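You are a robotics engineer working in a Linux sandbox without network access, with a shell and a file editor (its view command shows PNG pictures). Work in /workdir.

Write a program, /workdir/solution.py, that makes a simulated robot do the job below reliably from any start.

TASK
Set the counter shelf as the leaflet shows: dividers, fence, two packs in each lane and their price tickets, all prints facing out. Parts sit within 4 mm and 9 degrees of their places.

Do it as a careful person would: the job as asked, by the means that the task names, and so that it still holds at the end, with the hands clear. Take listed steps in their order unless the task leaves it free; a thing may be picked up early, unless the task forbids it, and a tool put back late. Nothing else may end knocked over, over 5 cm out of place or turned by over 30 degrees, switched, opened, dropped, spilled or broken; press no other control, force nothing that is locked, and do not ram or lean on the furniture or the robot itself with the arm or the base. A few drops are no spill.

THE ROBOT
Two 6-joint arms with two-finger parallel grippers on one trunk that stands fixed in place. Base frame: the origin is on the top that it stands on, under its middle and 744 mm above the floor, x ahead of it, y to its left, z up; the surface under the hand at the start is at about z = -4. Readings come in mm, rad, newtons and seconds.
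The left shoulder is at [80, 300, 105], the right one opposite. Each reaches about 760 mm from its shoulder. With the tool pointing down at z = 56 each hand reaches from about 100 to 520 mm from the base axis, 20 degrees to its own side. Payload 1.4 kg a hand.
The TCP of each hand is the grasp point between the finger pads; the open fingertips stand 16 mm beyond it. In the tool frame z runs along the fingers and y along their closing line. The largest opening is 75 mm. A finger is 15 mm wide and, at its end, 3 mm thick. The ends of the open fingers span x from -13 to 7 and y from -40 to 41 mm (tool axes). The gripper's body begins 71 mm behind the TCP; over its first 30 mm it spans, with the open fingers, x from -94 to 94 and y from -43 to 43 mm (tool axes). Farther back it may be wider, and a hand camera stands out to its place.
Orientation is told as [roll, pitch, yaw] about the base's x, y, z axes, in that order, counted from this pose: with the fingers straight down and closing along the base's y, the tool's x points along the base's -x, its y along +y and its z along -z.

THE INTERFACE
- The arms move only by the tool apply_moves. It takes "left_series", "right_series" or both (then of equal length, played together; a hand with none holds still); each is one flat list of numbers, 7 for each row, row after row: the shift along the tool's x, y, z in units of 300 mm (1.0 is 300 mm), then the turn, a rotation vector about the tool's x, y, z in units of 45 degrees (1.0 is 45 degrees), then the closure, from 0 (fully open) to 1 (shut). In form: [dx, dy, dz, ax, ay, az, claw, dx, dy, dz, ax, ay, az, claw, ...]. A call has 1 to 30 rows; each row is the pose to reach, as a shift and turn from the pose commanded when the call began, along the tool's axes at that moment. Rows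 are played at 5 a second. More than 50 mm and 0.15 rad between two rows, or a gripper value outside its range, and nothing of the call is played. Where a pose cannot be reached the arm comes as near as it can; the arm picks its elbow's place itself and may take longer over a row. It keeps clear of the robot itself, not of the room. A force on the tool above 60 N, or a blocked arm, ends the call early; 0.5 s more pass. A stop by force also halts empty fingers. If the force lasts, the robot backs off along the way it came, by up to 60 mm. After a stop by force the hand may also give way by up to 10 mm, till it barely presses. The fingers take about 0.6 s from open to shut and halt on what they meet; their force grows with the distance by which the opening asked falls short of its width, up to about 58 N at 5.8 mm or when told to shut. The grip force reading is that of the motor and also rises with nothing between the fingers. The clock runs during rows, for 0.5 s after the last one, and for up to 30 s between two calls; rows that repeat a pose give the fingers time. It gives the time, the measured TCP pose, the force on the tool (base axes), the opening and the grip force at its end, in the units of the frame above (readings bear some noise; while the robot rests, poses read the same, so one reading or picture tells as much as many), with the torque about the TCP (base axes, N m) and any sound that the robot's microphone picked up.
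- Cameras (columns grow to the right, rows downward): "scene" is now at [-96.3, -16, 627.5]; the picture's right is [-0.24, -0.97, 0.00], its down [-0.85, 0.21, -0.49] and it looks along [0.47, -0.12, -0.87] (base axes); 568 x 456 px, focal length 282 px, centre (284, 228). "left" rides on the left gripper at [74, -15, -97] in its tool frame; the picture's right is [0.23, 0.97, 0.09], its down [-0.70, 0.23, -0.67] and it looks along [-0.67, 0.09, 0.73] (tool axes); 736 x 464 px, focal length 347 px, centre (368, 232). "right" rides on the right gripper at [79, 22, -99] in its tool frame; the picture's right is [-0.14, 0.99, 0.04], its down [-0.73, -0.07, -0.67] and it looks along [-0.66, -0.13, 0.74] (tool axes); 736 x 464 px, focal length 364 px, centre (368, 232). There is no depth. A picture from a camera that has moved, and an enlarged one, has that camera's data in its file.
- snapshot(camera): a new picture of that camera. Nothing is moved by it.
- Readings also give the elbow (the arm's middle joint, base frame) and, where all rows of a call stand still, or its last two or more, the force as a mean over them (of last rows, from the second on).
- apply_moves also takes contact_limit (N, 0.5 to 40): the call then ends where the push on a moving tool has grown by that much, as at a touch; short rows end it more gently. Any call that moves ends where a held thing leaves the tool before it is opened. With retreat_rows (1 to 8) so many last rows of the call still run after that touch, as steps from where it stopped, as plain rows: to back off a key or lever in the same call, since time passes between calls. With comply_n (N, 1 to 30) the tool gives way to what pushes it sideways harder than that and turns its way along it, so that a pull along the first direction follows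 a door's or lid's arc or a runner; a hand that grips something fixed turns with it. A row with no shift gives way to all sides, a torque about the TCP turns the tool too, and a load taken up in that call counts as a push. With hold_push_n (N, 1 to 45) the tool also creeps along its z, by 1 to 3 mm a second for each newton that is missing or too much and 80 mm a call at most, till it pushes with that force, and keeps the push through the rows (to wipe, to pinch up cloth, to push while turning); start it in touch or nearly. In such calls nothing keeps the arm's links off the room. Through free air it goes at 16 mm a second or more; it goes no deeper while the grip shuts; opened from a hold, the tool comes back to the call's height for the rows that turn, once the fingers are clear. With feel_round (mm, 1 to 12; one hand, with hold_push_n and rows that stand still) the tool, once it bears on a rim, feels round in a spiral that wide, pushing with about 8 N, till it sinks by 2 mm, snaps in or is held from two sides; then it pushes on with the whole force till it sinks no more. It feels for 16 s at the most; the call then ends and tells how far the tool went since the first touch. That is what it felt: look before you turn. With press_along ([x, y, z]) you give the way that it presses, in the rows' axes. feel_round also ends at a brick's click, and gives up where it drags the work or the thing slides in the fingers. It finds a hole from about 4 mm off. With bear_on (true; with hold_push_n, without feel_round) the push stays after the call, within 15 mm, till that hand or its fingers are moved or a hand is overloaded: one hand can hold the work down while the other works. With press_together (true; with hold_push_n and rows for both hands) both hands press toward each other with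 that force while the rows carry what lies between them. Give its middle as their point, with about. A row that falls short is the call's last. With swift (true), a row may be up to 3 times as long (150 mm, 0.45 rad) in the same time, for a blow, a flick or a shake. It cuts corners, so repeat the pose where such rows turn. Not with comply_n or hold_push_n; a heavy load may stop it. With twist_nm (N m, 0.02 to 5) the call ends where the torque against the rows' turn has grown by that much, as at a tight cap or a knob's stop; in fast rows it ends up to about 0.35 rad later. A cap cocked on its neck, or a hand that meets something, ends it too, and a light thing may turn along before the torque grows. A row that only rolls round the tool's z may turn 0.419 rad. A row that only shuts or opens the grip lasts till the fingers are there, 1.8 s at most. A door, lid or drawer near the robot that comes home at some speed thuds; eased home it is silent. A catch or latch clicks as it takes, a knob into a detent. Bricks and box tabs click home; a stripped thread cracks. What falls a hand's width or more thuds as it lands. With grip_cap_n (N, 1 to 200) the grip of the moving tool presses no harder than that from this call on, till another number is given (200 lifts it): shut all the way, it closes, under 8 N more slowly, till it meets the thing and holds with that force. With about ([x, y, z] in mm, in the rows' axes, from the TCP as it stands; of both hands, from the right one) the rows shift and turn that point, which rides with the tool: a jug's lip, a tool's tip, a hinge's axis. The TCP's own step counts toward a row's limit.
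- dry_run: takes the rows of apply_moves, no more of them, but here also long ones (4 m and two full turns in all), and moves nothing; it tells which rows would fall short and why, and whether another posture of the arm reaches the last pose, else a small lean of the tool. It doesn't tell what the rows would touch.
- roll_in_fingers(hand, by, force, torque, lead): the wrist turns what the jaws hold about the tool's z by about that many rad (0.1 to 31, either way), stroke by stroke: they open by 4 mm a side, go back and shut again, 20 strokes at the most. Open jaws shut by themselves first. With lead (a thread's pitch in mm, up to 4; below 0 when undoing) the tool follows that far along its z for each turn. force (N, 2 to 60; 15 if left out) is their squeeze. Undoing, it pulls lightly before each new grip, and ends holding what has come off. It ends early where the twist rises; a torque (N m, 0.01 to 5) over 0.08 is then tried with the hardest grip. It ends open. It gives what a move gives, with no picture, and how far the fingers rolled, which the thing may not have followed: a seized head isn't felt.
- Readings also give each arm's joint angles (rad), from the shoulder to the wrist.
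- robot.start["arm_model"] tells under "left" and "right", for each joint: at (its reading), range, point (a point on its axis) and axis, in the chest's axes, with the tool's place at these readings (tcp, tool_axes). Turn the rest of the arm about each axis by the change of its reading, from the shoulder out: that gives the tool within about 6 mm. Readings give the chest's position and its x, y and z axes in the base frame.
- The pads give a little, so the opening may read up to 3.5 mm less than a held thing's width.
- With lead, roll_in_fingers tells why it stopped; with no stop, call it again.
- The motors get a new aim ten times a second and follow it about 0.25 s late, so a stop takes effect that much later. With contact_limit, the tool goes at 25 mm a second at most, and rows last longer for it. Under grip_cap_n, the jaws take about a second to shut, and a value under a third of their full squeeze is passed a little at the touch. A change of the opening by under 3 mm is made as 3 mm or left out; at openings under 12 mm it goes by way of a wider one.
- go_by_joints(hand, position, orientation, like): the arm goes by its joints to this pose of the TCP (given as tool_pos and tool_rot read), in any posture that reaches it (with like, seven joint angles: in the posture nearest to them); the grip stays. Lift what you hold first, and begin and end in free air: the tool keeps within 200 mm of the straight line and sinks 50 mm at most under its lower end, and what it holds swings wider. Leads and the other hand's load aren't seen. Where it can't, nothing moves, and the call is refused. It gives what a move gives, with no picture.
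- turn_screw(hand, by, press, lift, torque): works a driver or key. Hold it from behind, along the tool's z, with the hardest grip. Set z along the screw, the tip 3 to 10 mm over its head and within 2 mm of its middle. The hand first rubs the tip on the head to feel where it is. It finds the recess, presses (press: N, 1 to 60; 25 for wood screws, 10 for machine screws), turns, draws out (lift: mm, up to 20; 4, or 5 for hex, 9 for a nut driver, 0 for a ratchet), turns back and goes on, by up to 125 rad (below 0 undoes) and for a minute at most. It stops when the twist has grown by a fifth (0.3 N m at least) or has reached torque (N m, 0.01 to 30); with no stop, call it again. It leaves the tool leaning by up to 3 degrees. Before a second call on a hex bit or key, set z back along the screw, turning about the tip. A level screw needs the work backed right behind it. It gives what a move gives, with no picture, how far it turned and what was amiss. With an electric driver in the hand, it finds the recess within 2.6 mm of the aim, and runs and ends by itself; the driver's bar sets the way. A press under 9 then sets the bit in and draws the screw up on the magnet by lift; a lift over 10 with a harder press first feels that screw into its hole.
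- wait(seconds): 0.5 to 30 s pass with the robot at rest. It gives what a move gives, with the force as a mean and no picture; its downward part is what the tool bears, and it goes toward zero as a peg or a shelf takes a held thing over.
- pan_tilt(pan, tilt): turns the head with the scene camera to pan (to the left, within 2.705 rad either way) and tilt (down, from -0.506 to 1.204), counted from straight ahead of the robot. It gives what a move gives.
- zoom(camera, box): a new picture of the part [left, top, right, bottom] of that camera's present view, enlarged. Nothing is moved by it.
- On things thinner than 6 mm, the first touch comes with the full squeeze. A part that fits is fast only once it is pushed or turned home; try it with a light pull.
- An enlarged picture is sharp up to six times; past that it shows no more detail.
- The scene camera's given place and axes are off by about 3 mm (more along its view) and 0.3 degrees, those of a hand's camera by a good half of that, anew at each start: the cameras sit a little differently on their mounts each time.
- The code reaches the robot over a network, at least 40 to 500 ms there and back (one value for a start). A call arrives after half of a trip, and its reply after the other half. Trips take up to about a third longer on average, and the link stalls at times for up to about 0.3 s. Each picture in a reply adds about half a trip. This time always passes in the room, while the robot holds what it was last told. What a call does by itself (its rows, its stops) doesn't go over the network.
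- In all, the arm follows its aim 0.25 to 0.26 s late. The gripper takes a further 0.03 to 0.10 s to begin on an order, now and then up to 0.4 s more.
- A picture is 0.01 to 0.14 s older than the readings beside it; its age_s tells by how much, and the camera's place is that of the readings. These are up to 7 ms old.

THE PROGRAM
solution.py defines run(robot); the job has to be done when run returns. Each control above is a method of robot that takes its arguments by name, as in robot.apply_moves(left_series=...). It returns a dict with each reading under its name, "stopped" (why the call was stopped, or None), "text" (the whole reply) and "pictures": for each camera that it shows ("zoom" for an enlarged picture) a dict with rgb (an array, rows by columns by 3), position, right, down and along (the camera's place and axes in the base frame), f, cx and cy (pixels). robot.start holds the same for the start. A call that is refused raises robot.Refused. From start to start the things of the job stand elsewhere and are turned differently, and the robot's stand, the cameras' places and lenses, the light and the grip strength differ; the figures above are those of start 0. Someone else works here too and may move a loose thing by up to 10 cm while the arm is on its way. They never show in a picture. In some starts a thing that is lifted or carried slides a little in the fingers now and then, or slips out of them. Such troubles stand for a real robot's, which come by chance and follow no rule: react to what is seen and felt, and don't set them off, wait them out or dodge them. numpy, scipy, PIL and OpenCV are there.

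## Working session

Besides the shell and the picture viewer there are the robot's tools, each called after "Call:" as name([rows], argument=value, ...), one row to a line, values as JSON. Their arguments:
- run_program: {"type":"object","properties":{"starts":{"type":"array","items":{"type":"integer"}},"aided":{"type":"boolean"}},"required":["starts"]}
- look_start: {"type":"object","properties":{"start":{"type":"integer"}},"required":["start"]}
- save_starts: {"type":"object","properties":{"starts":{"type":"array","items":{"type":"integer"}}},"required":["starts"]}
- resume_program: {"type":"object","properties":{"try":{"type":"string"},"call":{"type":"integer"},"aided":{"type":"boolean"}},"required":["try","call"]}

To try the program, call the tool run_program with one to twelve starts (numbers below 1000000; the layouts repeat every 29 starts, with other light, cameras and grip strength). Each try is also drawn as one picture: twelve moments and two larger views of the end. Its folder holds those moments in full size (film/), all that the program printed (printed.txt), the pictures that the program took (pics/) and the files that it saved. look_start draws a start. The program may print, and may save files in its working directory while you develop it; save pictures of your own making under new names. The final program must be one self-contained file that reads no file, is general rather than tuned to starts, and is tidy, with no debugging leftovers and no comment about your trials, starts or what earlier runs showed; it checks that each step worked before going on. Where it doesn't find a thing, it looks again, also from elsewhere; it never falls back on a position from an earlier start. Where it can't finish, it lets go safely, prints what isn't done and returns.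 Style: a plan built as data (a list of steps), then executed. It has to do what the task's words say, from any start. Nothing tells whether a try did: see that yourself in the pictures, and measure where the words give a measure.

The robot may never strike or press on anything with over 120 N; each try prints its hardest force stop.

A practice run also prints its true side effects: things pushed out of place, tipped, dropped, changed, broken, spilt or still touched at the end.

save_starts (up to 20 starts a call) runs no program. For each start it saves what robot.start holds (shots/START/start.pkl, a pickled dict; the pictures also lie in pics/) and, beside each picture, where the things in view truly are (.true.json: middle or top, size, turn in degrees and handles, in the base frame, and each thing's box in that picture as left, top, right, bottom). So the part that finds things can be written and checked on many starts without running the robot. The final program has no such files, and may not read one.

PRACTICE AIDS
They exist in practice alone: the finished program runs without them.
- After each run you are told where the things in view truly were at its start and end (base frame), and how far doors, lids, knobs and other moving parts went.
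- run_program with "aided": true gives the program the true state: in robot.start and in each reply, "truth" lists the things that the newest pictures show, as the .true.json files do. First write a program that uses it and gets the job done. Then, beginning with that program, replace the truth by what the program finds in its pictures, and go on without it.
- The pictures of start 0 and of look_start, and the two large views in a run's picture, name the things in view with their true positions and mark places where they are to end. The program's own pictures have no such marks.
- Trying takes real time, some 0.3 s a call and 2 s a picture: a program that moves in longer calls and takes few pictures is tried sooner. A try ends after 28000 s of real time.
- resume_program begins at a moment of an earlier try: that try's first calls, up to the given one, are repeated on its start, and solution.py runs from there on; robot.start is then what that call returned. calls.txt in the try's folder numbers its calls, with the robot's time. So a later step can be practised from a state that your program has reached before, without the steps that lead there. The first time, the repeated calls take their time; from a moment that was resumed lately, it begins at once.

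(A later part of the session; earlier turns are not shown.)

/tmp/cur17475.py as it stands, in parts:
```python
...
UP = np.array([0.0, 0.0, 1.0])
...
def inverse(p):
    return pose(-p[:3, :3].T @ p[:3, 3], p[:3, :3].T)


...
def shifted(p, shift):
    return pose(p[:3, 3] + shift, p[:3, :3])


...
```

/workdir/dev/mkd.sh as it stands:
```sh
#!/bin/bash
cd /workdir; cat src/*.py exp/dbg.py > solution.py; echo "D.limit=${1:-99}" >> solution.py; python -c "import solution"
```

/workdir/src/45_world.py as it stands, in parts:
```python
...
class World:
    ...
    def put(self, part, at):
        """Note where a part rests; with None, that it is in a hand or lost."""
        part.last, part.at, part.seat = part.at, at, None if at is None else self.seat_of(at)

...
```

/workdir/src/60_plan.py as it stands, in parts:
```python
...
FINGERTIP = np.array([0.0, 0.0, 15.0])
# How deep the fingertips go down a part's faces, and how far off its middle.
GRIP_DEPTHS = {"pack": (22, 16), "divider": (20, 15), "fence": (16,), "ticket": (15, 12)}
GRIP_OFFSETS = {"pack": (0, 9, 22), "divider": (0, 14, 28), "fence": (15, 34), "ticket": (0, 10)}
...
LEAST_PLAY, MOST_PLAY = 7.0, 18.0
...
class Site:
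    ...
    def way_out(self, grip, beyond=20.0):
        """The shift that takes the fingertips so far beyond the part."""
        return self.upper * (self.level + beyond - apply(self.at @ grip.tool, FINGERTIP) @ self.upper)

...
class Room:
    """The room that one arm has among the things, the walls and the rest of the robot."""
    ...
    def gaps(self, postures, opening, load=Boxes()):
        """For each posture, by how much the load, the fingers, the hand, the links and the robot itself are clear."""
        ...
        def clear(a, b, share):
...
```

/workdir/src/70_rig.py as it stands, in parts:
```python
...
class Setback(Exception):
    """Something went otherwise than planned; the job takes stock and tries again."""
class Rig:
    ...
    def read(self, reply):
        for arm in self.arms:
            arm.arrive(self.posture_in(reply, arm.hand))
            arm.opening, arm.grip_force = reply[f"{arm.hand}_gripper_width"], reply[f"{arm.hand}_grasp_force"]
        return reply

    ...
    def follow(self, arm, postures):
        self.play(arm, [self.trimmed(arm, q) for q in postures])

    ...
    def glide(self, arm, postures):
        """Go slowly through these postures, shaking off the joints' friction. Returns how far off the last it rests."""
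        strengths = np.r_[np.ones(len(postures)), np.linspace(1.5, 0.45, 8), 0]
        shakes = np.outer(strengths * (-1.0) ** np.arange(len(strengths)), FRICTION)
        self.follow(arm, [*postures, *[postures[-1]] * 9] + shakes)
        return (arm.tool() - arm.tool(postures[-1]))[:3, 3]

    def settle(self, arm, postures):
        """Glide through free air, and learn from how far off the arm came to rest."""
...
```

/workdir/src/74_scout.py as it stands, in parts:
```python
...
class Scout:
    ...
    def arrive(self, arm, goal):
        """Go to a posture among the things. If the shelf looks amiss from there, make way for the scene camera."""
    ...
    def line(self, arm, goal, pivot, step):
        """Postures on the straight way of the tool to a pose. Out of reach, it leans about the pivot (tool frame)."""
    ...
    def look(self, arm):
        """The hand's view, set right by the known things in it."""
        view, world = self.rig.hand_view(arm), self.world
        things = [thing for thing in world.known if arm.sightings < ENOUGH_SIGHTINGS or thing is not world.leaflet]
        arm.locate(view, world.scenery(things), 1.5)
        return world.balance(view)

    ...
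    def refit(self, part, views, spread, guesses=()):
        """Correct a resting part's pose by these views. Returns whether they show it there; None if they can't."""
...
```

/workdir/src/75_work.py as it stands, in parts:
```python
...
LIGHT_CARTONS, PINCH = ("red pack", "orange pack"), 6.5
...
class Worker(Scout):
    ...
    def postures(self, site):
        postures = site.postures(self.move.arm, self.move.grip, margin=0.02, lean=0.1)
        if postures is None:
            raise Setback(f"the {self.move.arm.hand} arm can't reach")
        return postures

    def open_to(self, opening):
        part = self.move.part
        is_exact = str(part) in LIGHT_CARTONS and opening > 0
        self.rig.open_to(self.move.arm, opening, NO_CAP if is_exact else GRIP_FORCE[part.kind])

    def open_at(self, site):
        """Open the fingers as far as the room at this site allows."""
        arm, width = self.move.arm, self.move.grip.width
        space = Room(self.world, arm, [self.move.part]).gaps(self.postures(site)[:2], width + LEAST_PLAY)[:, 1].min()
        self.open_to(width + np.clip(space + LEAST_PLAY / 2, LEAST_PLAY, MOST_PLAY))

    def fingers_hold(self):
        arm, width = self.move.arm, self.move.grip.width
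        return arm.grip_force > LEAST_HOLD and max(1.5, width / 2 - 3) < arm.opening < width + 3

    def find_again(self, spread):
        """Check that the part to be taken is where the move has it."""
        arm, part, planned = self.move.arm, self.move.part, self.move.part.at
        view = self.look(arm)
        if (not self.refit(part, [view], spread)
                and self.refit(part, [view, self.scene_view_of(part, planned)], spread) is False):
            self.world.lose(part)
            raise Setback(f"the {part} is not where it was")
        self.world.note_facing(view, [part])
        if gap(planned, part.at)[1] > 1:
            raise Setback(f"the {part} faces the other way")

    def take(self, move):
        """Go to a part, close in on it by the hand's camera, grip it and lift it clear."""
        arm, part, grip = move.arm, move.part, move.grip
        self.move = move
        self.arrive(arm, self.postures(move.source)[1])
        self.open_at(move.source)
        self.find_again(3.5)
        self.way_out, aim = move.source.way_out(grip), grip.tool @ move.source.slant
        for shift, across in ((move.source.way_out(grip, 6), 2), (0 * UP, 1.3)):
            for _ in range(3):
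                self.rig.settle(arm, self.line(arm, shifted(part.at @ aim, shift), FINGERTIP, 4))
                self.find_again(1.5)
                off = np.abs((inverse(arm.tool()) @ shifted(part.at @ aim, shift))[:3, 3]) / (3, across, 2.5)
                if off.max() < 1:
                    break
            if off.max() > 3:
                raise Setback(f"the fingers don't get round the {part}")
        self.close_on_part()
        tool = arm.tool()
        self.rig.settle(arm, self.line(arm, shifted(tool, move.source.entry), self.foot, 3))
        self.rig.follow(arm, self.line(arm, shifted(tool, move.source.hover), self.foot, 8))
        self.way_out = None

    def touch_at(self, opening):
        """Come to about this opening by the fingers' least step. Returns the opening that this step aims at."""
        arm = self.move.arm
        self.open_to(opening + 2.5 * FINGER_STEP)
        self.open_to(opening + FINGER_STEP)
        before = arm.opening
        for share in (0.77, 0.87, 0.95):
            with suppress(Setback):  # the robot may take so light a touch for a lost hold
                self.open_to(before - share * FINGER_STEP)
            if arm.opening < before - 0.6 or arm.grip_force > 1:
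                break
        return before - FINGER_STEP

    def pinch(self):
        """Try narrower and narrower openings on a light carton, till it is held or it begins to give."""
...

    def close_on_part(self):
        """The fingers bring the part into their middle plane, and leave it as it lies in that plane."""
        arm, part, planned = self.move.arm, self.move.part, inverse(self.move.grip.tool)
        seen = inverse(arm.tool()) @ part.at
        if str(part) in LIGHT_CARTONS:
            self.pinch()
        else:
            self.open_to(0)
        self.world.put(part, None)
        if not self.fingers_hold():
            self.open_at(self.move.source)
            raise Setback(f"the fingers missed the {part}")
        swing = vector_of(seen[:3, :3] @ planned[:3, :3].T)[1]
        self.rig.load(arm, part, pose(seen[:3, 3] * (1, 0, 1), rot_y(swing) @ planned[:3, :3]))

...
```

```bash
cd /workdir && python3 - <<'EOF'
p='src/75_work.py'; s=open(p).read()
old=s[s.index('        arm, width = self.move.arm, self.move.grip.width\n        space ='):s.index('    def fingers_hold')]
s=s.replace(old,'''        arm, part, width = self.move.arm, self.move.part, self.move.grip.width
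        low, high = self.postures(site)[:2]
        if site.seat is None and part.kind != "pack":  # the rack below the fingertips is not in their way
            low = low + (high - low) / 4
        space = Room(self.world, arm, [part]).gaps([low, high], width + LEAST_PLAY)[:, 1].min()
        self.open_to(width + np.clip(space + LEAST_PLAY / 2, LEAST_PLAY, MOST_PLAY))

''')
a=s.index('    def take(self'); b=s.index('    def touch_at')
s=s[:a]+'''    def close_in(self, shift, across, check):
        """Bring the fingers so far from their grip, looking and checking after each approach."""
        arm, part, aim = self.move.arm, self.move.part, self.move.grip.tool @ self.move.source.slant
        for _ in range(3):
            self.rig.settle(arm, self.line(arm, shifted(part.at @ aim, shift), FINGERTIP, 4))
            check()
            off = np.abs((inverse(arm.tool()) @ shifted(part.at @ aim, shift))[:3, 3]) / (3, across, 2.5)
            if off.max() < 1:
                break
        if off.max() > 3:
            raise Setback(f"the fingers don't get round the {part}")

    def take(self, move):
        """Go to a part, close in on it by the hand's camera, grip it and lift it clear."""
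        arm, part = move.arm, move.part
        self.move = move
        self.arrive(arm, self.postures(move.source)[1])
        self.open_at(move.source)
        self.find_again(3.5)
        self.way_out = move.source.way_out(move.grip)
        self.close_in(move.source.way_out(move.grip, 6), 2, self.find_again)
        if part.kind == "pack":
            self.close_in(0 * UP, 1.3, self.find_again)
        else:  # a plate that tips against a finger must not be followed; the closing fingers right it
            self.close_in(0 * UP, 4, lambda: self.refit(part, [self.look(arm)], 1.5))
        self.close_on_part()
        tool = arm.tool()
        self.rig.settle(arm, self.line(arm, shifted(tool, move.source.entry), self.foot, 3))
        self.rig.follow(arm, self.line(arm, shifted(tool, move.source.hover), self.foot, 8))
        self.way_out = None

'''+s[b:]
s=s.replace('def find_again(self, spread):','def find_again(self, spread=1.5):')
a=s.index('    def close_on_part'); b=s.index('        self.world.put(part, None)\n        if not self.fingers_hold')
s=s[:a]+'''    def clamp(self):
        """Shut the fingers on the part. If their tips meet the slot that a plate stands in, try a little higher."""
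        arm = self.move.arm
        self.open_to(0)
        if self.move.part.kind != "pack" and arm.opening > self.move.grip.width + 3:
            self.open_at(self.move.source)
            self.rig.glide(arm, self.line(arm, shifted(arm.tool(), 3 * UP), FINGERTIP, 3))
            self.open_to(0)

    def close_on_part(self):
        """The fingers bring the part into their middle plane, and leave it as it lies in that plane."""
        arm, part, planned = self.move.arm, self.move.part, inverse(self.move.grip.tool)
        if str(part) in LIGHT_CARTONS:
            self.pinch()
        else:
            self.clamp()
        seen = inverse(arm.tool()) @ part.at
'''+s[b:]
open(p,'w').write(s)
p='src/60_plan.py'; s=open(p).read()
s=s.replace('"fence": (16,)','"fence": (15,)')
open(p,'w').write(s)
EOF
sed -n 140,290p src/74_scout.py
```

```text
            return np.mean(view.sees(points, blockers, 40) * news / np.linalg.norm(sights, axis=1))

        return self.look(self.go_to_lookout(merit))

    def view_from(self, arm, q):
        """What the hand's camera would have in view in this posture."""
        return View(self.rig.pictures[arm.hand], arm.camera(q), POLE + fingers_body(arm.opening).placed(arm.tool(q)))

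    def lookouts(self, arm, merit):
        """Postures with the hand well above everything, the best first, each with its merit."""
        postures = self.random.uniform((-2, -0.6, 0.9, 0.7, -0.5, -1.9), (2, 0.7, 1.9, 1.45, 0.5, 1.9), (1200, 6))
        out = [(merit(q), q) for q, tool in zip(postures, map(arm.tool, postures))
               if 180 < tool[2, 3] < 280 and tool[2, 2] < -0.6]
        room, margin = Room(self.world, arm), 35 if arm.sightings else 59
        return ((value, q) for value, q in sorted(out, key=lambda each: -each[0])
                if np.all(room.gaps([q], arm.opening, arm.load()) >= (30, margin, margin - 3, 40, 10)))

    def go_to_lookout(self, merit):
        """Take the arm that can have the best view to where it has it. Returns that arm."""
        def best_of(arm):
            return *next(self.lookouts(arm, lambda q: merit(self.view_from(arm, q))), (-1, READY)), arm

        _, q, arm = max(map(best_of, self.rig.arms), key=lambda each: each[0])
        self.calibrate(arm)
        self.go(arm, q)
        return arm

    def calibrate(self, arm):
        """Let an arm learn where it truly is, by looking at the known things from varied postures."""
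        points = self.world.scenery(self.world.known).rows[::12, :3]

        def merit(q):
            view = self.view_from(arm, q)
            return np.sum(view.shows(points, 50) / np.linalg.norm(points - view.eye, axis=1).clip(330) ** 2)

        for _ in range(3 * ENOUGH_SIGHTINGS):
            sightings = arm.sightings
            if sightings >= ENOUGH_SIGHTINGS:
                return
            good = [q for _, q in itertools.islice(self.lookouts(arm, merit), 1 + 10 * sightings)] or [READY]
            self.go(arm, max(good, key=arm.doubt), 30 if sightings else 50)
            self.watch_shelf()
            self.look(arm)
            if arm.sightings == sightings < 3:
                arm.forget()
        raise Setback(f"the {arm.hand} arm can't tell where it is")

    def look(self, arm):
        """The hand's view, set right by the known things in it."""
        view, world = self.rig.hand_view(arm), self.world
        things = [thing for thing in world.known if arm.sightings < ENOUGH_SIGHTINGS or thing is not world.leaflet]
        arm.locate(view, world.scenery(things), 1.5)
        return world.balance(view)

    def look_at_shelf(self, arm):
        """The hand's view, set right by the shelf above all."""
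        view, world = self.look(arm), self.world
        slotted = [part for part in world.seated if part.kind != "pack"]
        if arm.locate(view, world.scenery([world.shelf, *slotted]), 0.3) is False:
            raise Setback("the hand's camera doesn't find the shelf")
        return view

    def watch_shelf(self):
        """Follow the shelf with the scene camera, whose view is returned."""
        world, shelf, before = self.world, self.world.shelf, self.world.shelf.at
        blockers = bodies(world.parts) + joined(arm.load().placed(arm.tool()) for arm in self.rig.arms)

        def fit_from(at, spread):
            return Fit([view], shelf.shape, at, shelf.scale, spread * freedom((1, 1, 0), (0, 0, 0.005)),
                       blockers=blockers.grown(1.5)).search(500, 2)

        view = self.rig.close_view(shelf.body().grown(10))
        fit = fit_from(before, 2)
        if fit.seen > 150 and fit.support < 0.65:
            view = world.balance(self.rig.close_view(shelf.body().grown(90)))
            guesses = [before @ pose((x, 0, 0)) for x in (0, -LANE_PITCH, LANE_PITCH)]
            fit = max((fit_from(at, 4) for at in guesses + header_guesses(view, shelf, shelf.scale)),
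                      key=lambda each: (each.support - 0.3) * each.seen)
            if fit.support < 0.5:
                raise Setback("the scene camera doesn't find the shelf")
        if fit.seen > 150:
            world.move_shelf(fit.at)
        distance, angle = gap(before, shelf.at)
        if distance + 140 * angle > 5:
            raise Setback("the shelf has been moved")
        return view

    def watch_loose_parts(self):
        """Note as missing the coloured parts that the scene camera no longer sees where they stood."""
        view = self.world.balance(self.rig.overview())
        for part in self.world.loose:
            blockers = bodies(self.world.known, [part])
            if (part.kind == "pack" and view.sees(part.body().corners()[0, 1::2], blockers).all()
                    and paint(view, part, part.at, blockers, 6)[0] < 0.5):
                self.world.put(part, None)

    def scene_view_of(self, part, at):
        return self.world.balance(self.rig.close_view(part.body(at).grown(70)))

    def refit(self, part, views, spread, guesses=()):
        """Correct a resting part's pose by these views. Returns whether they show it there; None if they can't."""
        blockers, guesses, (least, ample) = bodies(self.world.known, [part]), guesses or [part.at], SUPPORT[part.kind]
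        rise = 0.3 + spread / 2 * (part.seat is None)
        standing = freedom((spread, spread, rise), (0.005, 0.005, spread / 2 / part.half[0]))

        def fit_from(at, width):
            loose = tumbling(part, at, 0.7 * spread) if np.linalg.norm(lean_of(at)) > 0.06 else standing
            found = Fit(views, part.shape, at, part.scale, loose * (width, width, 1, 1, 1, width), blockers=blockers)
            found.search(800 * width, 3).support -= 0.04 * (width - 1)
            return found

        fits = [fit_from(at, 1) for at in guesses]
        if max(fit.support for fit in fits) < ample and any(fit.verdict is not None for fit in fits):
            fits += [fit_from(at, 3) for guess in guesses for at in part.ways_to_rest(guess)]
        fit = max(fits, key=lambda each: each.merit - self.world.is_taken(part, each.at))
        if fit.verdict is None:
            return None
        shaded = part.shape.faint and part.seat is not None  # white takes on the colour of the packs beside it
        coloured = shaded or any(paint(view, part, fit.at, blockers, 6)[0] > 0.5 for view in views)
        if fit.support < least or not coloured:
            return False
        self.world.put(part, fit.at)
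        return True

    def look_closer(self, part, spread, guesses=()):
        """Look from elsewhere at a part that the last views didn't show. If it isn't there, it counts as lost."""
        views = [self.inspect(part), self.scene_view_of(part, part.at)]
        if self.refit(part, views, spread, guesses) is False:
            self.world.put(part, None)
            raise Setback(f"the {part} didn't stay where it was put")
        return views

    def inspect(self, part):
        """A hand's view from where one of the part's faces is seen best."""
        corners = apply(part.at, SIGNS[1::2] * part.half * (1, 1, 0.3 if part.top > SURE else -0.6))
        blockers = bodies(self.world.known, [part])

        def merit(view):
            eye = apply(inverse(part.at), view.eye)
            return view.sees(corners, blockers, 40).mean() ** 3 * abs(eye[1]) / (eye @ eye)

        return self.look(self.go_to_lookout(merit))

    def check_facing(self, part):
        """Make sure which side of a part is its front, and which its top."""
        for _ in range(4):
            unsure = [each for each in self.world.loose
                      if each.kind in PRINTED_BANDS and min(each.front, each.top) < SURE]
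            if part in unsure:
                view = self.inspect(part)
                self.world.note_facing(view, [each for each in unsure if self.refit(each, [view], 1.5)])
```

```bash
cd /workdir && bash dev/mkd.sh && cp -r src dev/old/src_068
```

```text
(no output)
```

Call:
run_program(starts=[133,129,135,200,201,202,203,204,205,206,207,208], aided=true)

```text
start 133: the program ran to its end; ended at 1607 s after 1195 calls; force stops 0; side effects: none; picture: runs/068_start133/film.png
truly, at the start (base frame, mm): counter shelf middle [368.0, -316.0, 62.0], turned -86.0 degrees; shelf divider middle [264.0, -36.0, 28.0], turned -81.0 degrees; shelf divider middle [269.0, -71.0, 28.0], turned -84.0 degrees; shelf divider middle [258.0, -107.0, 28.0], turned -85.0 degrees; front fence middle [244.0, -342.0, 22.0], turned -87.0 degrees; tape pack middle [361.0, -126.0, 37.0], turned 53.0 degrees; tape pack middle [497.0, 56.0, 37.0], turned 121.0 degrees; red price ticket middle [308.0, -574.0, 22.0], turned -89.0 degrees; crayon box middle [146.0, -393.0, 45.0], turned -147.0 degrees; crayon box middle [460.0, -111.0, 45.0], turned -156.0 degrees; yellow price ticket middle [280.0, -641.0, 22.0], turned 89.0 degrees; chalk box middle [418.0, -562.0, 41.0], turned -23.0 degrees; chalk box middle [98.0, -651.0, 41.0], turned -130.0 degrees; blue price ticket middle [311.0, -638.0, 22.0], turned -87.0 degrees; glue stick pack middle [397.0, -631.0, 43.0], turned 139.0 degrees; glue stick pack middle [160.0, -531.0, 43.0], turned 78.0 degrees
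truly, at the end (base frame, mm): counter shelf middle [368.0, -316.0, 62.0], turned -86.0 degrees; shelf divider middle [391.0, -315.0, 37.0], turned -87.0 degrees; shelf divider middle [386.0, -249.0, 37.0], turned -86.0 degrees; shelf divider middle [395.0, -381.0, 37.0], turned -87.0 degrees; front fence middle [341.0, -319.0, 32.0], turned 93.0 degrees; tape pack middle [404.0, -215.0, 53.0], turned -87.0 degrees; tape pack middle [365.0, -219.0, 53.0], turned -86.0 degrees; red price ticket middle [305.0, -221.0, 32.0], turned -86.0 degrees; crayon box middle [367.0, -284.0, 61.0], turned -87.0 degrees; crayon box middle [409.0, -280.0, 61.0], turned -89.0 degrees; yellow price ticket middle [309.0, -287.0, 32.0], turned -87.0 degrees; chalk box middle [373.0, -349.0, 57.0], turned -86.0 degrees; chalk box middle [413.0, -347.0, 57.0], turned -87.0 degrees; blue price ticket middle [314.0, -353.0, 32.0], turned -86.0 degrees; glue stick pack middle [416.0, -413.0, 59.0], turned -87.0 degrees; glue stick pack middle [376.0, -416.0, 59.0], turned -87.0 degrees
cpu 141 calls 1191
judge 14 ['red pack ([2.0, 3.3, 0.5], 0.0, 0)', 'orange ticket None']

start 129: the program ran to its end; ended at 1507 s after 1236 calls; force stops 0; side effects: none; picture: runs/068_start129/film.png
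truly, at the start (base frame, mm): counter shelf middle [396.0, -159.0, 57.0], turned 1.0 degrees; shelf divider middle [260.0, 44.0, 24.0], turned -88.0 degrees; shelf divider middle [261.0, 7.0, 24.0], turned -88.0 degrees; shelf divider middle [264.0, -20.0, 24.0], turned -86.0 degrees; front fence middle [235.0, -249.0, 18.0], turned -88.0 degrees; tape pack middle [98.0, -12.0, 33.0], turned -86.0 degrees; tape pack middle [413.0, -285.0, 33.0], turned -9.0 degrees; crayon box middle [93.0, -100.0, 41.0], turned -6.0 degrees; crayon box middle [457.0, -24.0, 41.0], turned -144.0 degrees; yellow price ticket middle [277.0, -544.0, 18.0], turned 100.0 degrees; chalk box middle [387.0, 63.0, 37.0], turned 74.0 degrees; chalk box middle [256.0, -642.0, 37.0], turned -171.0 degrees; blue price ticket middle [252.0, -547.0, 18.0], turned -88.0 degrees; glue stick pack middle [397.0, -383.0, 39.0], turned -143.0 degrees; glue stick pack middle [339.0, -312.0, 39.0], turned 121.0 degrees; orange swirl top middle [403.0, 314.0, 14.0], turned 137.0 degrees
truly, at the end (base frame, mm): counter shelf middle [396.0, -158.0, 57.0], turned 1.0 degrees; shelf divider middle [396.0, -138.0, 33.0], turned 1.0 degrees; front fence middle [397.0, -185.0, 27.0], turned 1.0 degrees; tape pack middle [300.0, -158.0, 48.0], turned 1.0 degrees; tape pack middle [300.0, -120.0, 48.0], turned 1.0 degrees; red price ticket middle [301.0, -215.0, 27.0], turned 1.0 degrees; crayon box middle [364.0, -118.0, 56.0], turned 0.0 degrees; crayon box middle [364.0, -159.0, 56.0], turned 1.0 degrees; yellow price ticket middle [365.0, -214.0, 27.0], turned 1.0 degrees; chalk box middle [429.0, -156.0, 52.0], turned 1.0 degrees; chalk box middle [428.0, -118.0, 52.0], turned 1.0 degrees; blue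 price ticket middle [429.0, -213.0, 27.0], turned 1.0 degrees; glue stick pack middle [492.0, -117.0, 54.0], turned 1.0 degrees; glue stick pack middle [493.0, -156.0, 54.0], turned 1.0 degrees; orange price ticket middle [494.0, -213.0, 27.0], turned 1.0 degrees
cpu 150 calls 1232
judge 15 ['divider ([-63.7, -0.2, 1.4], 0.0, 0)']

start 135: the program ran to its end; ended at 1569 s after 1470 calls; force stops 0; side effects: none; picture: runs/068_start135/film.png
truly, at the start (base frame, mm): counter shelf middle [342.0, -230.0, 65.0], turned -78.0 degrees; shelf divider middle [223.0, 85.0, 27.0], turned -78.0 degrees; shelf divider middle [229.0, 29.0, 27.0], turned -84.0 degrees; shelf divider middle [238.0, -1.0, 27.0], turned -88.0 degrees; front fence middle [228.0, -228.0, 21.0], turned -84.0 degrees; tape pack middle [172.0, -470.0, 38.0], turned -24.0 degrees; tape pack middle [165.0, 125.0, 38.0], turned -89.0 degrees; red price ticket middle [268.0, -442.0, 21.0], turned -75.0 degrees; crayon box middle [398.0, -431.0, 47.0], turned 155.0 degrees; crayon box middle [240.0, -600.0, 47.0], turned -97.0 degrees; yellow price ticket middle [312.0, -519.0, 21.0], turned -85.0 degrees; chalk box middle [424.0, 63.0, 42.0], turned -145.0 degrees; chalk box middle [365.0, 20.0, 42.0], turned -61.0 degrees; blue price ticket middle [304.0, -438.0, 21.0], turned -84.0 degrees; glue stick pack middle [438.0, -160.0, 44.0], turned -47.0 degrees; glue stick pack middle [142.0, -553.0, 44.0], turned 47.0 degrees
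truly, at the end (base frame, mm): counter shelf middle [342.0, -230.0, 65.0], turned -78.0 degrees; shelf divider middle [381.0, -297.0, 38.0], turned -78.0 degrees; shelf divider middle [366.0, -225.0, 38.0], turned -78.0 degrees; shelf divider middle [349.0, -154.0, 38.0], turned -78.0 degrees; front fence middle [312.0, -238.0, 31.0], turned 102.0 degrees; tape pack middle [318.0, -123.0, 55.0], turned -77.0 degrees; tape pack middle [364.0, -112.0, 55.0], turned -77.0 degrees; red price ticket middle [256.0, -137.0, 31.0], turned -78.0 degrees; crayon box middle [334.0, -195.0, 64.0], turned -78.0 degrees; crayon box middle [379.0, -186.0, 64.0], turned -78.0 degrees; yellow price ticket middle [272.0, -208.0, 31.0], turned -78.0 degrees; chalk box middle [351.0, -265.0, 59.0], turned -78.0 degrees; chalk box middle [395.0, -257.0, 59.0], turned -78.0 degrees; blue price ticket middle [287.0, -280.0, 31.0], turned -77.0 degrees; glue stick pack middle [366.0, -337.0, 62.0], turned -78.0 degrees; glue stick pack middle [410.0, -328.0, 62.0], turned -78.0 degrees
cpu 194 calls 1466
judge 15 ['orange ticket None']

start 200: the program ran to its end; ended at 1476 s after 1409 calls; force stops 0; side effects: none; picture: runs/068_start200/film.png
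truly, at the start (base frame, mm): counter shelf middle [363.0, -88.0, 60.0], turned -94.0 degrees; shelf divider middle [249.0, 281.0, 23.0], turned -95.0 degrees; shelf divider middle [259.0, 243.0, 23.0], turned -106.0 degrees; shelf divider middle [253.0, 187.0, 23.0], turned -95.0 degrees; front fence middle [201.0, -22.0, 17.0], turned -95.0 degrees; tape pack middle [300.0, 353.0, 34.0], turned -119.0 degrees; tape pack middle [153.0, 89.0, 34.0], turned 13.0 degrees; red price ticket middle [187.0, -251.0, 17.0], turned 87.0 degrees; crayon box middle [488.0, -324.0, 42.0], turned 176.0 degrees; crayon box middle [412.0, 314.0, 42.0], turned -142.0 degrees; yellow price ticket middle [221.0, -331.0, 17.0], turned 84.0 degrees; chalk box middle [401.0, 165.0, 38.0], turned -94.0 degrees; chalk box middle [312.0, -312.0, 38.0], turned -45.0 degrees; blue price ticket middle [238.0, -244.0, 17.0], turned -95.0 degrees; glue stick pack middle [149.0, -42.0, 40.0], turned -130.0 degrees; glue stick pack middle [431.0, -409.0, 40.0], turned 79.0 degrees
truly, at the end (base frame, mm): counter shelf middle [363.0, -88.0, 60.0], turned -94.0 degrees; shelf divider middle [381.0, -161.0, 34.0], turned 86.0 degrees; shelf divider middle [386.0, -89.0, 34.0], turned 86.0 degrees; shelf divider middle [391.0, -18.0, 34.0], turned -94.0 degrees; front fence middle [333.0, -85.0, 27.0], turned -94.0 degrees; tape pack middle [416.0, 16.0, 51.0], turned -94.0 degrees; tape pack middle [371.0, 19.0, 51.0], turned -93.0 degrees; red price ticket middle [309.0, 24.0, 27.0], turned -94.0 degrees; crayon box middle [366.0, -53.0, 59.0], turned -95.0 degrees; crayon box middle [411.0, -55.0, 59.0], turned -94.0 degrees; yellow price ticket middle [303.0, -47.0, 27.0], turned -94.0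 degrees; chalk box middle [361.0, -124.0, 55.0], turned -94.0 degrees; chalk box middle [406.0, -127.0, 55.0], turned -94.0 degrees; blue price ticket middle [298.0, -119.0, 27.0], turned -94.0 degrees; glue stick pack middle [357.0, -195.0, 57.0], turned -94.0 degrees; glue stick pack middle [401.0, -199.0, 57.0], turned -94.0 degrees
cpu 148 calls 1405
judge 15 ['orange ticket None']

start 201: the program ran to its end; ended at 1694 s after 1428 calls; force stops 0; side effects: none; picture: runs/068_start201/film.png
truly, at the start (base frame, mm): counter shelf middle [323.0, 97.0, 63.0], turned -100.0 degrees; shelf divider middle [271.0, 396.0, 26.0], turned -96.0 degrees; shelf divider middle [271.0, 374.0, 26.0], turned -94.0 degrees; shelf divider middle [252.0, 348.0, 26.0], turned -89.0 degrees; front fence middle [217.0, 122.0, 20.0], turned -94.0 degrees; tape pack middle [424.0, 487.0, 37.0], turned -142.0 degrees; tape pack middle [114.0, 129.0, 37.0], turned -142.0 degrees; red price ticket middle [260.0, -186.0, 20.0], turned -90.0 degrees; crayon box middle [156.0, -66.0, 45.0], turned 178.0 degrees; crayon box middle [156.0, -150.0, 45.0], turned 0.0 degrees; yellow price ticket middle [222.0, -167.0, 20.0], turned -86.0 degrees; chalk box middle [391.0, 339.0, 41.0], turned 14.0 degrees; chalk box middle [478.0, 292.0, 41.0], turned -163.0 degrees; blue price ticket middle [266.0, -108.0, 20.0], turned -90.0 degrees; glue stick pack middle [398.0, -159.0, 43.0], turned -8.0 degrees; glue stick pack middle [418.0, -230.0, 43.0], turned 31.0 degrees
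truly, at the end (base frame, mm): counter shelf middle [324.0, 97.0, 63.0], turned -100.0 degrees; shelf divider middle [360.0, 163.0, 37.0], turned -100.0 degrees; shelf divider middle [346.0, 92.0, 37.0], turned -100.0 degrees; shelf divider middle [333.0, 22.0, 37.0], turned -100.0 degrees; front fence middle [294.0, 102.0, 31.0], turned -100.0 degrees; tape pack middle [389.0, 194.0, 54.0], turned -101.0 degrees; tape pack middle [345.0, 203.0, 54.0], turned -100.0 degrees; red price ticket middle [282.0, 213.0, 31.0], turned -100.0 degrees; crayon box middle [375.0, 124.0, 62.0], turned -100.0 degrees; crayon box middle [331.0, 132.0, 62.0], turned -101.0 degrees; yellow price ticket middle [269.0, 143.0, 31.0], turned -100.0 degrees; chalk box middle [318.0, 61.0, 58.0], turned -101.0 degrees; chalk box middle [362.0, 53.0, 58.0], turned -101.0 degrees; blue price ticket middle [256.0, 73.0, 31.0], turned -100.0 degrees; glue stick pack middle [349.0, -17.0, 60.0], turned -100.0 degrees; glue stick pack middle [305.0, -10.0, 60.0], turned -100.0 degrees
cpu 149 calls 1424
judge 15 ['orange ticket None']

start 202: the program ran to its end; ended at 1559 s after 2116 calls; force stops 0; side effects: none; picture: runs/068_start202/film.png
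truly, at the start (base frame, mm): counter shelf middle [396.0, -120.0, 56.0], turned -177.0 degrees; shelf divider middle [241.0, 239.0, 22.0], turned -76.0 degrees; shelf divider middle [227.0, 207.0, 22.0], turned -82.0 degrees; shelf divider middle [214.0, 178.0, 22.0], turned -88.0 degrees; front fence middle [228.0, -51.0, 16.0], turned -82.0 degrees; tape pack middle [387.0, 107.0, 31.0], turned 65.0 degrees; tape pack middle [383.0, 292.0, 31.0], turned 108.0 degrees; red price ticket middle [293.0, -338.0, 16.0], turned 112.0 degrees; crayon box middle [294.0, 16.0, 39.0], turned 65.0 degrees; crayon box middle [617.0, -303.0, 39.0], turned 107.0 degrees; yellow price ticket middle [332.0, -337.0, 16.0], turned -83.0 degrees; chalk box middle [154.0, -70.0, 35.0], turned -26.0 degrees; chalk box middle [362.0, 197.0, 35.0], turned -26.0 degrees; blue price ticket middle [322.0, -267.0, 16.0], turned -82.0 degrees; glue stick pack middle [495.0, -256.0, 37.0], turned 36.0 degrees; glue stick pack middle [167.0, -238.0, 37.0], turned -71.0 degrees
truly, at the end (base frame, mm): counter shelf middle [396.0, -120.0, 56.0], turned -177.0 degrees; shelf divider middle [330.0, -147.0, 31.0], turned -177.0 degrees; shelf divider middle [464.0, -139.0, 31.0], turned -177.0 degrees; shelf divider middle [397.0, -142.0, 31.0], turned -177.0 degrees; front fence middle [395.0, -92.0, 25.0], turned -177.0 degrees; tape pack middle [498.0, -158.0, 47.0], turned -177.0 degrees; tape pack middle [496.0, -116.0, 47.0], turned -177.0 degrees; red price ticket middle [493.0, -57.0, 25.0], turned -177.0 degrees; crayon box middle [432.0, -161.0, 55.0], turned -177.0 degrees; crayon box middle [430.0, -120.0, 55.0], turned -177.0 degrees; yellow price ticket middle [426.0, -60.0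, 25.0], turned -177.0 degrees; chalk box middle [362.0, -122.0, 51.0], turned -177.0 degrees; chalk box middle [365.0, -165.0, 51.0], turned -176.0 degrees; blue price ticket middle [359.0, -64.0, 25.0], turned -177.0 degrees; glue stick pack middle [296.0, -169.0, 53.0], turned -177.0 degrees; glue stick pack middle [295.0, -126.0, 53.0], turned -176.0 degrees
cpu 151 calls 2112
judge 15 ['orange ticket None']

start 203: the program ran to its end; ended at 2514 s after 2174 calls; force stops 0; side effects: none; picture: runs/068_start203/film.png
truly, at the start (base frame, mm): counter shelf middle [297.0, -155.0, 56.0], turned 176.0 degrees; shelf divider middle [192.0, 202.0, 23.0], turned -93.0 degrees; shelf divider middle [203.0, 166.0, 23.0], turned -94.0 degrees; shelf divider middle [196.0, 133.0, 23.0], turned -89.0 degrees; front fence middle [140.0, -96.0, 17.0], turned -94.0 degrees; tape pack middle [251.0, -270.0, 33.0], turned 116.0 degrees; tape pack middle [66.0, 111.0, 33.0], turned 29.0 degrees; crayon box middle [-25.0, -228.0, 40.0], turned 33.0 degrees; crayon box middle [410.0, -415.0, 40.0], turned 101.0 degrees; yellow price ticket middle [147.0, -311.0, 17.0], turned -98.0 degrees; chalk box middle [231.0, 269.0, 36.0], turned -44.0 degrees; chalk box middle [66.0, -142.0, 36.0], turned 41.0 degrees; glue stick pack middle [293.0, 123.0, 38.0], turned 116.0 degrees; glue stick pack middle [198.0, -506.0, 38.0], turned 161.0 degrees; orange price ticket middle [176.0, -322.0, 17.0], turned 86.0 degrees; tester sign middle [433.0, 383.0, 53.0], turned -94.0 degrees
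truly, at the end (base frame, mm): counter shelf middle [296.0, -158.0, 56.0], turned 176.0 degrees; shelf divider middle [359.0, -183.0, 33.0], turned 176.0 degrees; shelf divider middle [231.0, -174.0, 33.0], turned 176.0 degrees; shelf divider middle [295.0, -179.0, 33.0], turned 176.0 degrees; front fence middle [297.0, -131.0, 27.0], turned 176.0 degrees; tape pack middle [389.0, -207.0, 48.0], turned 176.0 degrees; tape pack middle [393.0, -166.0, 48.0], turned 176.0 degrees; red price ticket middle [396.0, -109.0, 27.0], turned 176.0 degrees; crayon box middle [328.0, -160.0, 55.0], turned 176.0 degrees; crayon box middle [326.0, -202.0, 55.0], turned 176.0 degrees; yellow price ticket middle [147.0, -311.0, 17.0], turned -98.0 degrees; chalk box middle [262.0, -197.0, 51.0], turned 176.0 degrees; chalk box middle [264.0, -156.0, 51.0], turned 176.0 degrees; blue price ticket middle [268.0, -100.0, 27.0], turned 176.0 degrees; glue stick pack middle [201.0, -151.0, 53.0], turned 176.0 degrees; glue stick pack middle [198.0, -191.0, 53.0], turned 176.0 degrees
cpu 188 calls 2170
judge 15 ['yellow ticket ([170.0, 218.7, -9.1], 86.0, 0)']

start 204: the program ran to its end; ended at 1455 s after 1915 calls; force stops 0; side effects: none; picture: runs/068_start204/film.png
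truly, at the start (base frame, mm): counter shelf middle [345.0, -63.0, 66.0], turned 129.0 degrees; shelf divider middle [191.0, 231.0, 30.0], turned -84.0 degrees; shelf divider middle [205.0, 202.0, 30.0], turned -87.0 degrees; shelf divider middle [202.0, 162.0, 30.0], turned -91.0 degrees; front fence middle [189.0, -67.0, 24.0], turned -84.0 degrees; tape pack middle [243.0, -467.0, 40.0], turned -40.0 degrees; tape pack middle [346.0, -390.0, 40.0], turned 125.0 degrees; red price ticket middle [267.0, -279.0, 24.0], turned 96.0 degrees; crayon box middle [260.0, 356.0, 48.0], turned -76.0 degrees; crayon box middle [393.0, 164.0, 48.0], turned -61.0 degrees; yellow price ticket middle [229.0, -277.0, 24.0], turned -70.0 degrees; chalk box middle [456.0, -416.0, 44.0], turned 70.0 degrees; chalk box middle [295.0, 192.0, 44.0], turned 162.0 degrees; blue price ticket middle [256.0, -372.0, 24.0], turned 98.0 degrees; glue stick pack middle [410.0, 266.0, 46.0], turned 112.0 degrees; glue stick pack middle [484.0, -248.0, 46.0], turned -80.0 degrees
truly, at the end (base frame, mm): counter shelf middle [345.0, -63.0, 66.0], turned 129.0 degrees; shelf divider middle [285.0, -23.0, 40.0], turned 129.0 degrees; shelf divider middle [328.0, -78.0, 40.0], turned 129.0 degrees; shelf divider middle [372.0, -132.0, 40.0], turned 129.0 degrees; front fence middle [368.0, -45.0, 34.0], turned -51.0 degrees; tape pack middle [411.0, -146.0, 56.0], turned 129.0 degrees; tape pack middle [377.0, -174.0, 56.0], turned 129.0 degrees; red price ticket middle [459.0, -107.0, 34.0], turned 129.0 degrees; crayon box middle [366.0, -92.0, 65.0], turned 129.0 degrees; crayon box middle [333.0, -120.0, 65.0], turned 129.0 degrees; yellow price ticket middle [415.0, -52.0, 34.0],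 turned 129.0 degrees; chalk box middle [323.0, -36.0, 61.0], turned 129.0 degrees; chalk box middle [289.0, -64.0, 61.0], turned 129.0 degrees; blue price ticket middle [371.0, 3.0, 34.0], turned 129.0 degrees; glue stick pack middle [244.0, -9.0, 63.0], turned 129.0 degrees; glue stick pack middle [278.0, 17.0, 63.0], turned 129.0 degrees
cpu 149 calls 1911
judge 15 ['orange ticket None']

start 205: the program ran to its end; ended at 1704 s after 1592 calls; force stops 0; side effects: none; picture: runs/068_start205/film.png
truly, at the start (base frame, mm): counter shelf middle [367.0, -149.0, 52.0], turned 103.0 degrees; shelf divider middle [238.0, 159.0, 19.0], turned -79.0 degrees; shelf divider middle [229.0, 131.0, 19.0], turned -72.0 degrees; shelf divider middle [239.0, 82.0, 19.0], turned -79.0 degrees; front fence middle [246.0, -138.0, 14.0], turned -79.0 degrees; tape pack middle [405.0, -384.0, 29.0], turned -163.0 degrees; tape pack middle [293.0, 209.0, 29.0], turned -30.0 degrees; red price ticket middle [296.0, -363.0, 14.0], turned -79.0 degrees; crayon box middle [488.0, -96.0, 36.0], turned -179.0 degrees; crayon box middle [332.0, 301.0, 36.0], turned -20.0 degrees; yellow price ticket middle [339.0, -347.0, 14.0], turned 101.0 degrees; chalk box middle [218.0, -375.0, 32.0], turned 5.0 degrees; chalk box middle [231.0, 280.0, 32.0], turned 151.0 degrees; blue price ticket middle [355.0, -425.0, 14.0], turned 100.0 degrees; glue stick pack middle [492.0, -179.0, 34.0], turned -136.0 degrees; glue stick pack middle [225.0, -500.0, 34.0], turned -133.0 degrees
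truly, at the end (base frame, mm): counter shelf middle [367.0, -149.0, 52.0], turned 103.0 degrees; shelf divider middle [346.0, -154.0, 29.0], turned 103.0 degrees; shelf divider middle [332.0, -91.0, 29.0], turned -77.0 degrees; front fence middle [393.0, -143.0, 23.0], turned 103.0 degrees; tape pack middle [349.0, -251.0, 44.0], turned 103.0 degrees; tape pack middle [388.0, -242.0, 44.0], turned 103.0 degrees; red price ticket middle [443.0, -229.0, 23.0], turned 103.0 degrees; crayon box middle [334.0, -190.0, 51.0], turned 103.0 degrees; crayon box middle [374.0, -180.0, 51.0], turned 104.0 degrees; yellow price ticket middle [428.0, -167.0, 23.0], turned 103.0 degrees; chalk box middle [319.0, -128.0, 47.0], turned 104.0 degrees; chalk box middle [358.0, -117.0, 47.0], turned 104.0 degrees; blue price ticket middle [413.0, -105.0, 23.0], turned 103.0 degrees; glue stick pack middle [304.0, -65.0, 49.0], turned 103.0 degrees; glue stick pack middle [344.0, -55.0, 49.0], turned 103.0 degrees; orange price ticket middle [399.0, -42.0, 23.0], turned 103.0 degrees
cpu 162 calls 1588
judge 15 ['divider ([63.9, 1.4, 1.4], 0.0, 0)']

start 206: the program ran to its end; ended at 1907 s after 1768 calls; force stops 0; side effects: none; picture: runs/068_start206/film.png
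truly, at the start (base frame, mm): counter shelf middle [290.0, -272.0, 58.0], turned -99.0 degrees; shelf divider middle [223.0, -5.0, 22.0], turned -93.0 degrees; shelf divider middle [221.0, -46.0, 22.0], turned -93.0 degrees; shelf divider middle [216.0, -76.0, 22.0], turned -96.0 degrees; front fence middle [174.0, -299.0, 15.0], turned -93.0 degrees; tape pack middle [439.0, -139.0, 32.0], turned 68.0 degrees; tape pack middle [203.0, 47.0, 32.0], turned -157.0 degrees; red price ticket middle [175.0, -609.0, 15.0], turned -101.0 degrees; crayon box middle [412.0, -364.0, 40.0], turned -149.0 degrees; crayon box middle [85.0, -577.0, 40.0], turned 87.0 degrees; yellow price ticket middle [196.0, -608.0, 15.0], turned -103.0 degrees; chalk box middle [355.0, -541.0, 36.0], turned -159.0 degrees; chalk box middle [368.0, -46.0, 36.0], turned 149.0 degrees; blue price ticket middle [218.0, -520.0, 15.0], turned -93.0 degrees; glue stick pack middle [245.0, -676.0, 38.0], turned 44.0 degrees; glue stick pack middle [35.0, -489.0, 38.0], turned 102.0 degrees
truly, at the end (base frame, mm): counter shelf middle [290.0, -272.0, 58.0], turned -99.0 degrees; shelf divider middle [301.0, -346.0, 32.0], turned -99.0 degrees; shelf divider middle [322.0, -206.0, 32.0], turned -99.0 degrees; shelf divider middle [313.0, -276.0, 32.0], turned -99.0 degrees; front fence middle [261.0, -267.0, 26.0], turned 81.0 degrees; tape pack middle [306.0, -167.0, 49.0], turned -99.0 degrees; tape pack middle [350.0, -174.0, 49.0], turned -99.0 degrees; red price ticket middle [246.0, -158.0, 26.0], turned -99.0 degrees; crayon box middle [339.0, -244.0, 57.0], turned -99.0 degrees; crayon box middle [296.0, -238.0, 57.0], turned -99.0 degrees; yellow price ticket middle [235.0, -227.0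, 26.0], turned -99.0 degrees; chalk box middle [328.0, -314.0, 53.0], turned -99.0 degrees; chalk box middle [284.0, -306.0, 53.0], turned -99.0 degrees; blue price ticket middle [224.0, -298.0, 26.0], turned -99.0 degrees; glue stick pack middle [274.0, -376.0, 55.0], turned -99.0 degrees; glue stick pack middle [318.0, -382.0, 55.0], turned -99.0 degrees
cpu 158 calls 1764
judge 15 ['orange ticket None']

start 207: the program ran to its end; ended at 1842 s after 1490 calls; force stops 0; side effects: none; picture: runs/068_start207/film.png
truly, at the start (base frame, mm): counter shelf middle [329.0, 58.0, 68.0], turned 88.0 degrees; shelf divider middle [244.0, 391.0, 30.0], turned -87.0 degrees; shelf divider middle [243.0, 346.0, 30.0], turned -93.0 degrees; shelf divider middle [233.0, 309.0, 30.0], turned -85.0 degrees; front fence middle [197.0, 83.0, 24.0], turned -93.0 degrees; tape pack middle [420.0, 305.0, 41.0], turned 124.0 degrees; tape pack middle [155.0, 464.0, 41.0], turned 147.0 degrees; red price ticket middle [248.0, -215.0, 24.0], turned -90.0 degrees; crayon box middle [433.0, -117.0, 50.0], turned 124.0 degrees; crayon box middle [348.0, -212.0, 50.0], turned -14.0 degrees; yellow price ticket middle [242.0, -137.0, 24.0], turned -93.0 degrees; chalk box middle [337.0, 316.0, 45.0], turned -97.0 degrees; chalk box middle [459.0, 168.0, 45.0], turned 29.0 degrees; blue price ticket middle [186.0, -220.0, 24.0], turned 87.0 degrees; glue stick pack middle [136.0, -59.0, 48.0], turned 86.0 degrees; glue stick pack middle [219.0, -66.0, 48.0], turned -8.0 degrees
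truly, at the end (base frame, mm): counter shelf middle [329.0, 58.0, 68.0], turned 88.0 degrees; shelf divider middle [305.0, -14.0, 41.0], turned -92.0 degrees; shelf divider middle [305.0, 59.0, 41.0], turned -93.0 degrees; shelf divider middle [308.0, 132.0, 41.0], turned -93.0 degrees; front fence middle [360.0, 58.0, 35.0], turned -92.0 degrees; tape pack middle [278.0, -49.0, 58.0], turned 88.0 degrees; tape pack middle [324.0, -51.0, 58.0], turned 88.0 degrees; red price ticket middle [388.0, -53.0, 35.0], turned 88.0 degrees; crayon box middle [283.0, 24.0, 67.0], turned 88.0 degrees; crayon box middle [327.0, 22.0, 67.0], turned 88.0 degrees; yellow price ticket middle [392.0, 20.0, 35.0], turned 88.0 degrees; chalk box middle [331.0, 97.0, 63.0], turned 88.0 degrees; chalk box middle [284.0, 96.0, 63.0], turned 88.0 degrees; blue price ticket middle [394.0, 93.0, 35.0], turned 88.0 degrees; glue stick pack middle [287.0, 170.0, 65.0], turned 88.0 degrees; glue stick pack middle [333.0, 167.0, 65.0], turned 87.0 degrees
cpu 134 calls 1486
judge 15 ['orange ticket None']

start 208: the program ran to its end; ended at 2951 s after 2584 calls; force stops 0; side effects: none; picture: runs/068_start208/film.png
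truly, at the start (base frame, mm): counter shelf middle [372.0, 165.0, 58.0], turned -89.0 degrees; shelf divider middle [286.0, 426.0, 23.0], turned -95.0 degrees; shelf divider middle [252.0, 388.0, 23.0], turned -89.0 degrees; shelf divider middle [257.0, 352.0, 23.0], turned -82.0 degrees; front fence middle [225.0, 125.0, 17.0], turned -93.0 degrees; tape pack middle [329.0, -282.0, 33.0], turned 137.0 degrees; tape pack middle [107.0, -5.0, 33.0], turned -57.0 degrees; red price ticket middle [268.0, -98.0, 17.0], turned -93.0 degrees; crayon box middle [169.0, 406.0, 41.0], turned 61.0 degrees; crayon box middle [515.0, -240.0, 41.0], turned -140.0 degrees; yellow price ticket middle [254.0, -186.0, 17.0], turned -87.0 degrees; chalk box middle [173.0, 229.0, 37.0], turned -3.0 degrees; chalk box middle [491.0, 68.0, 37.0], turned -170.0 degrees; blue price ticket middle [232.0, -93.0, 17.0], turned -100.0 degrees; glue stick pack middle [403.0, 512.0, 39.0], turned -1.0 degrees; glue stick pack middle [482.0, -161.0, 39.0], turned 156.0 degrees
truly, at the end (base frame, mm): counter shelf middle [372.0, 165.0, 58.0], turned -89.0 degrees; shelf divider middle [393.0, 232.0, 33.0], turned -89.0 degrees; shelf divider middle [395.0, 165.0, 33.0], turned -89.0 degrees; shelf divider middle [396.0, 98.0, 33.0], turned -89.0 degrees; front fence middle [344.0, 164.0, 27.0], turned -89.0 degrees; tape pack middle [415.0, 265.0, 49.0], turned -89.0 degrees; tape pack middle [371.0, 266.0, 49.0], turned -90.0 degrees; red price ticket middle [312.0, 264.0, 27.0], turned -89.0 degrees; crayon box middle [413.0, 199.0, 57.0], turned -88.0 degrees; crayon box middle [371.0, 198.0, 57.0], turned -89.0 degrees; yellow price ticket middle [313.0, 197.0, 27.0], turned -89.0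 degrees; chalk box middle [415.0, 132.0, 53.0], turned -89.0 degrees; chalk box middle [374.0, 131.0, 53.0], turned -89.0 degrees; blue price ticket middle [314.0, 130.0, 27.0], turned -89.0 degrees; glue stick pack middle [375.0, 65.0, 55.0], turned -89.0 degrees; glue stick pack middle [417.0, 65.0, 55.0], turned -89.0 degrees
cpu 214 calls 2580
judge 15 ['orange ticket None']
```

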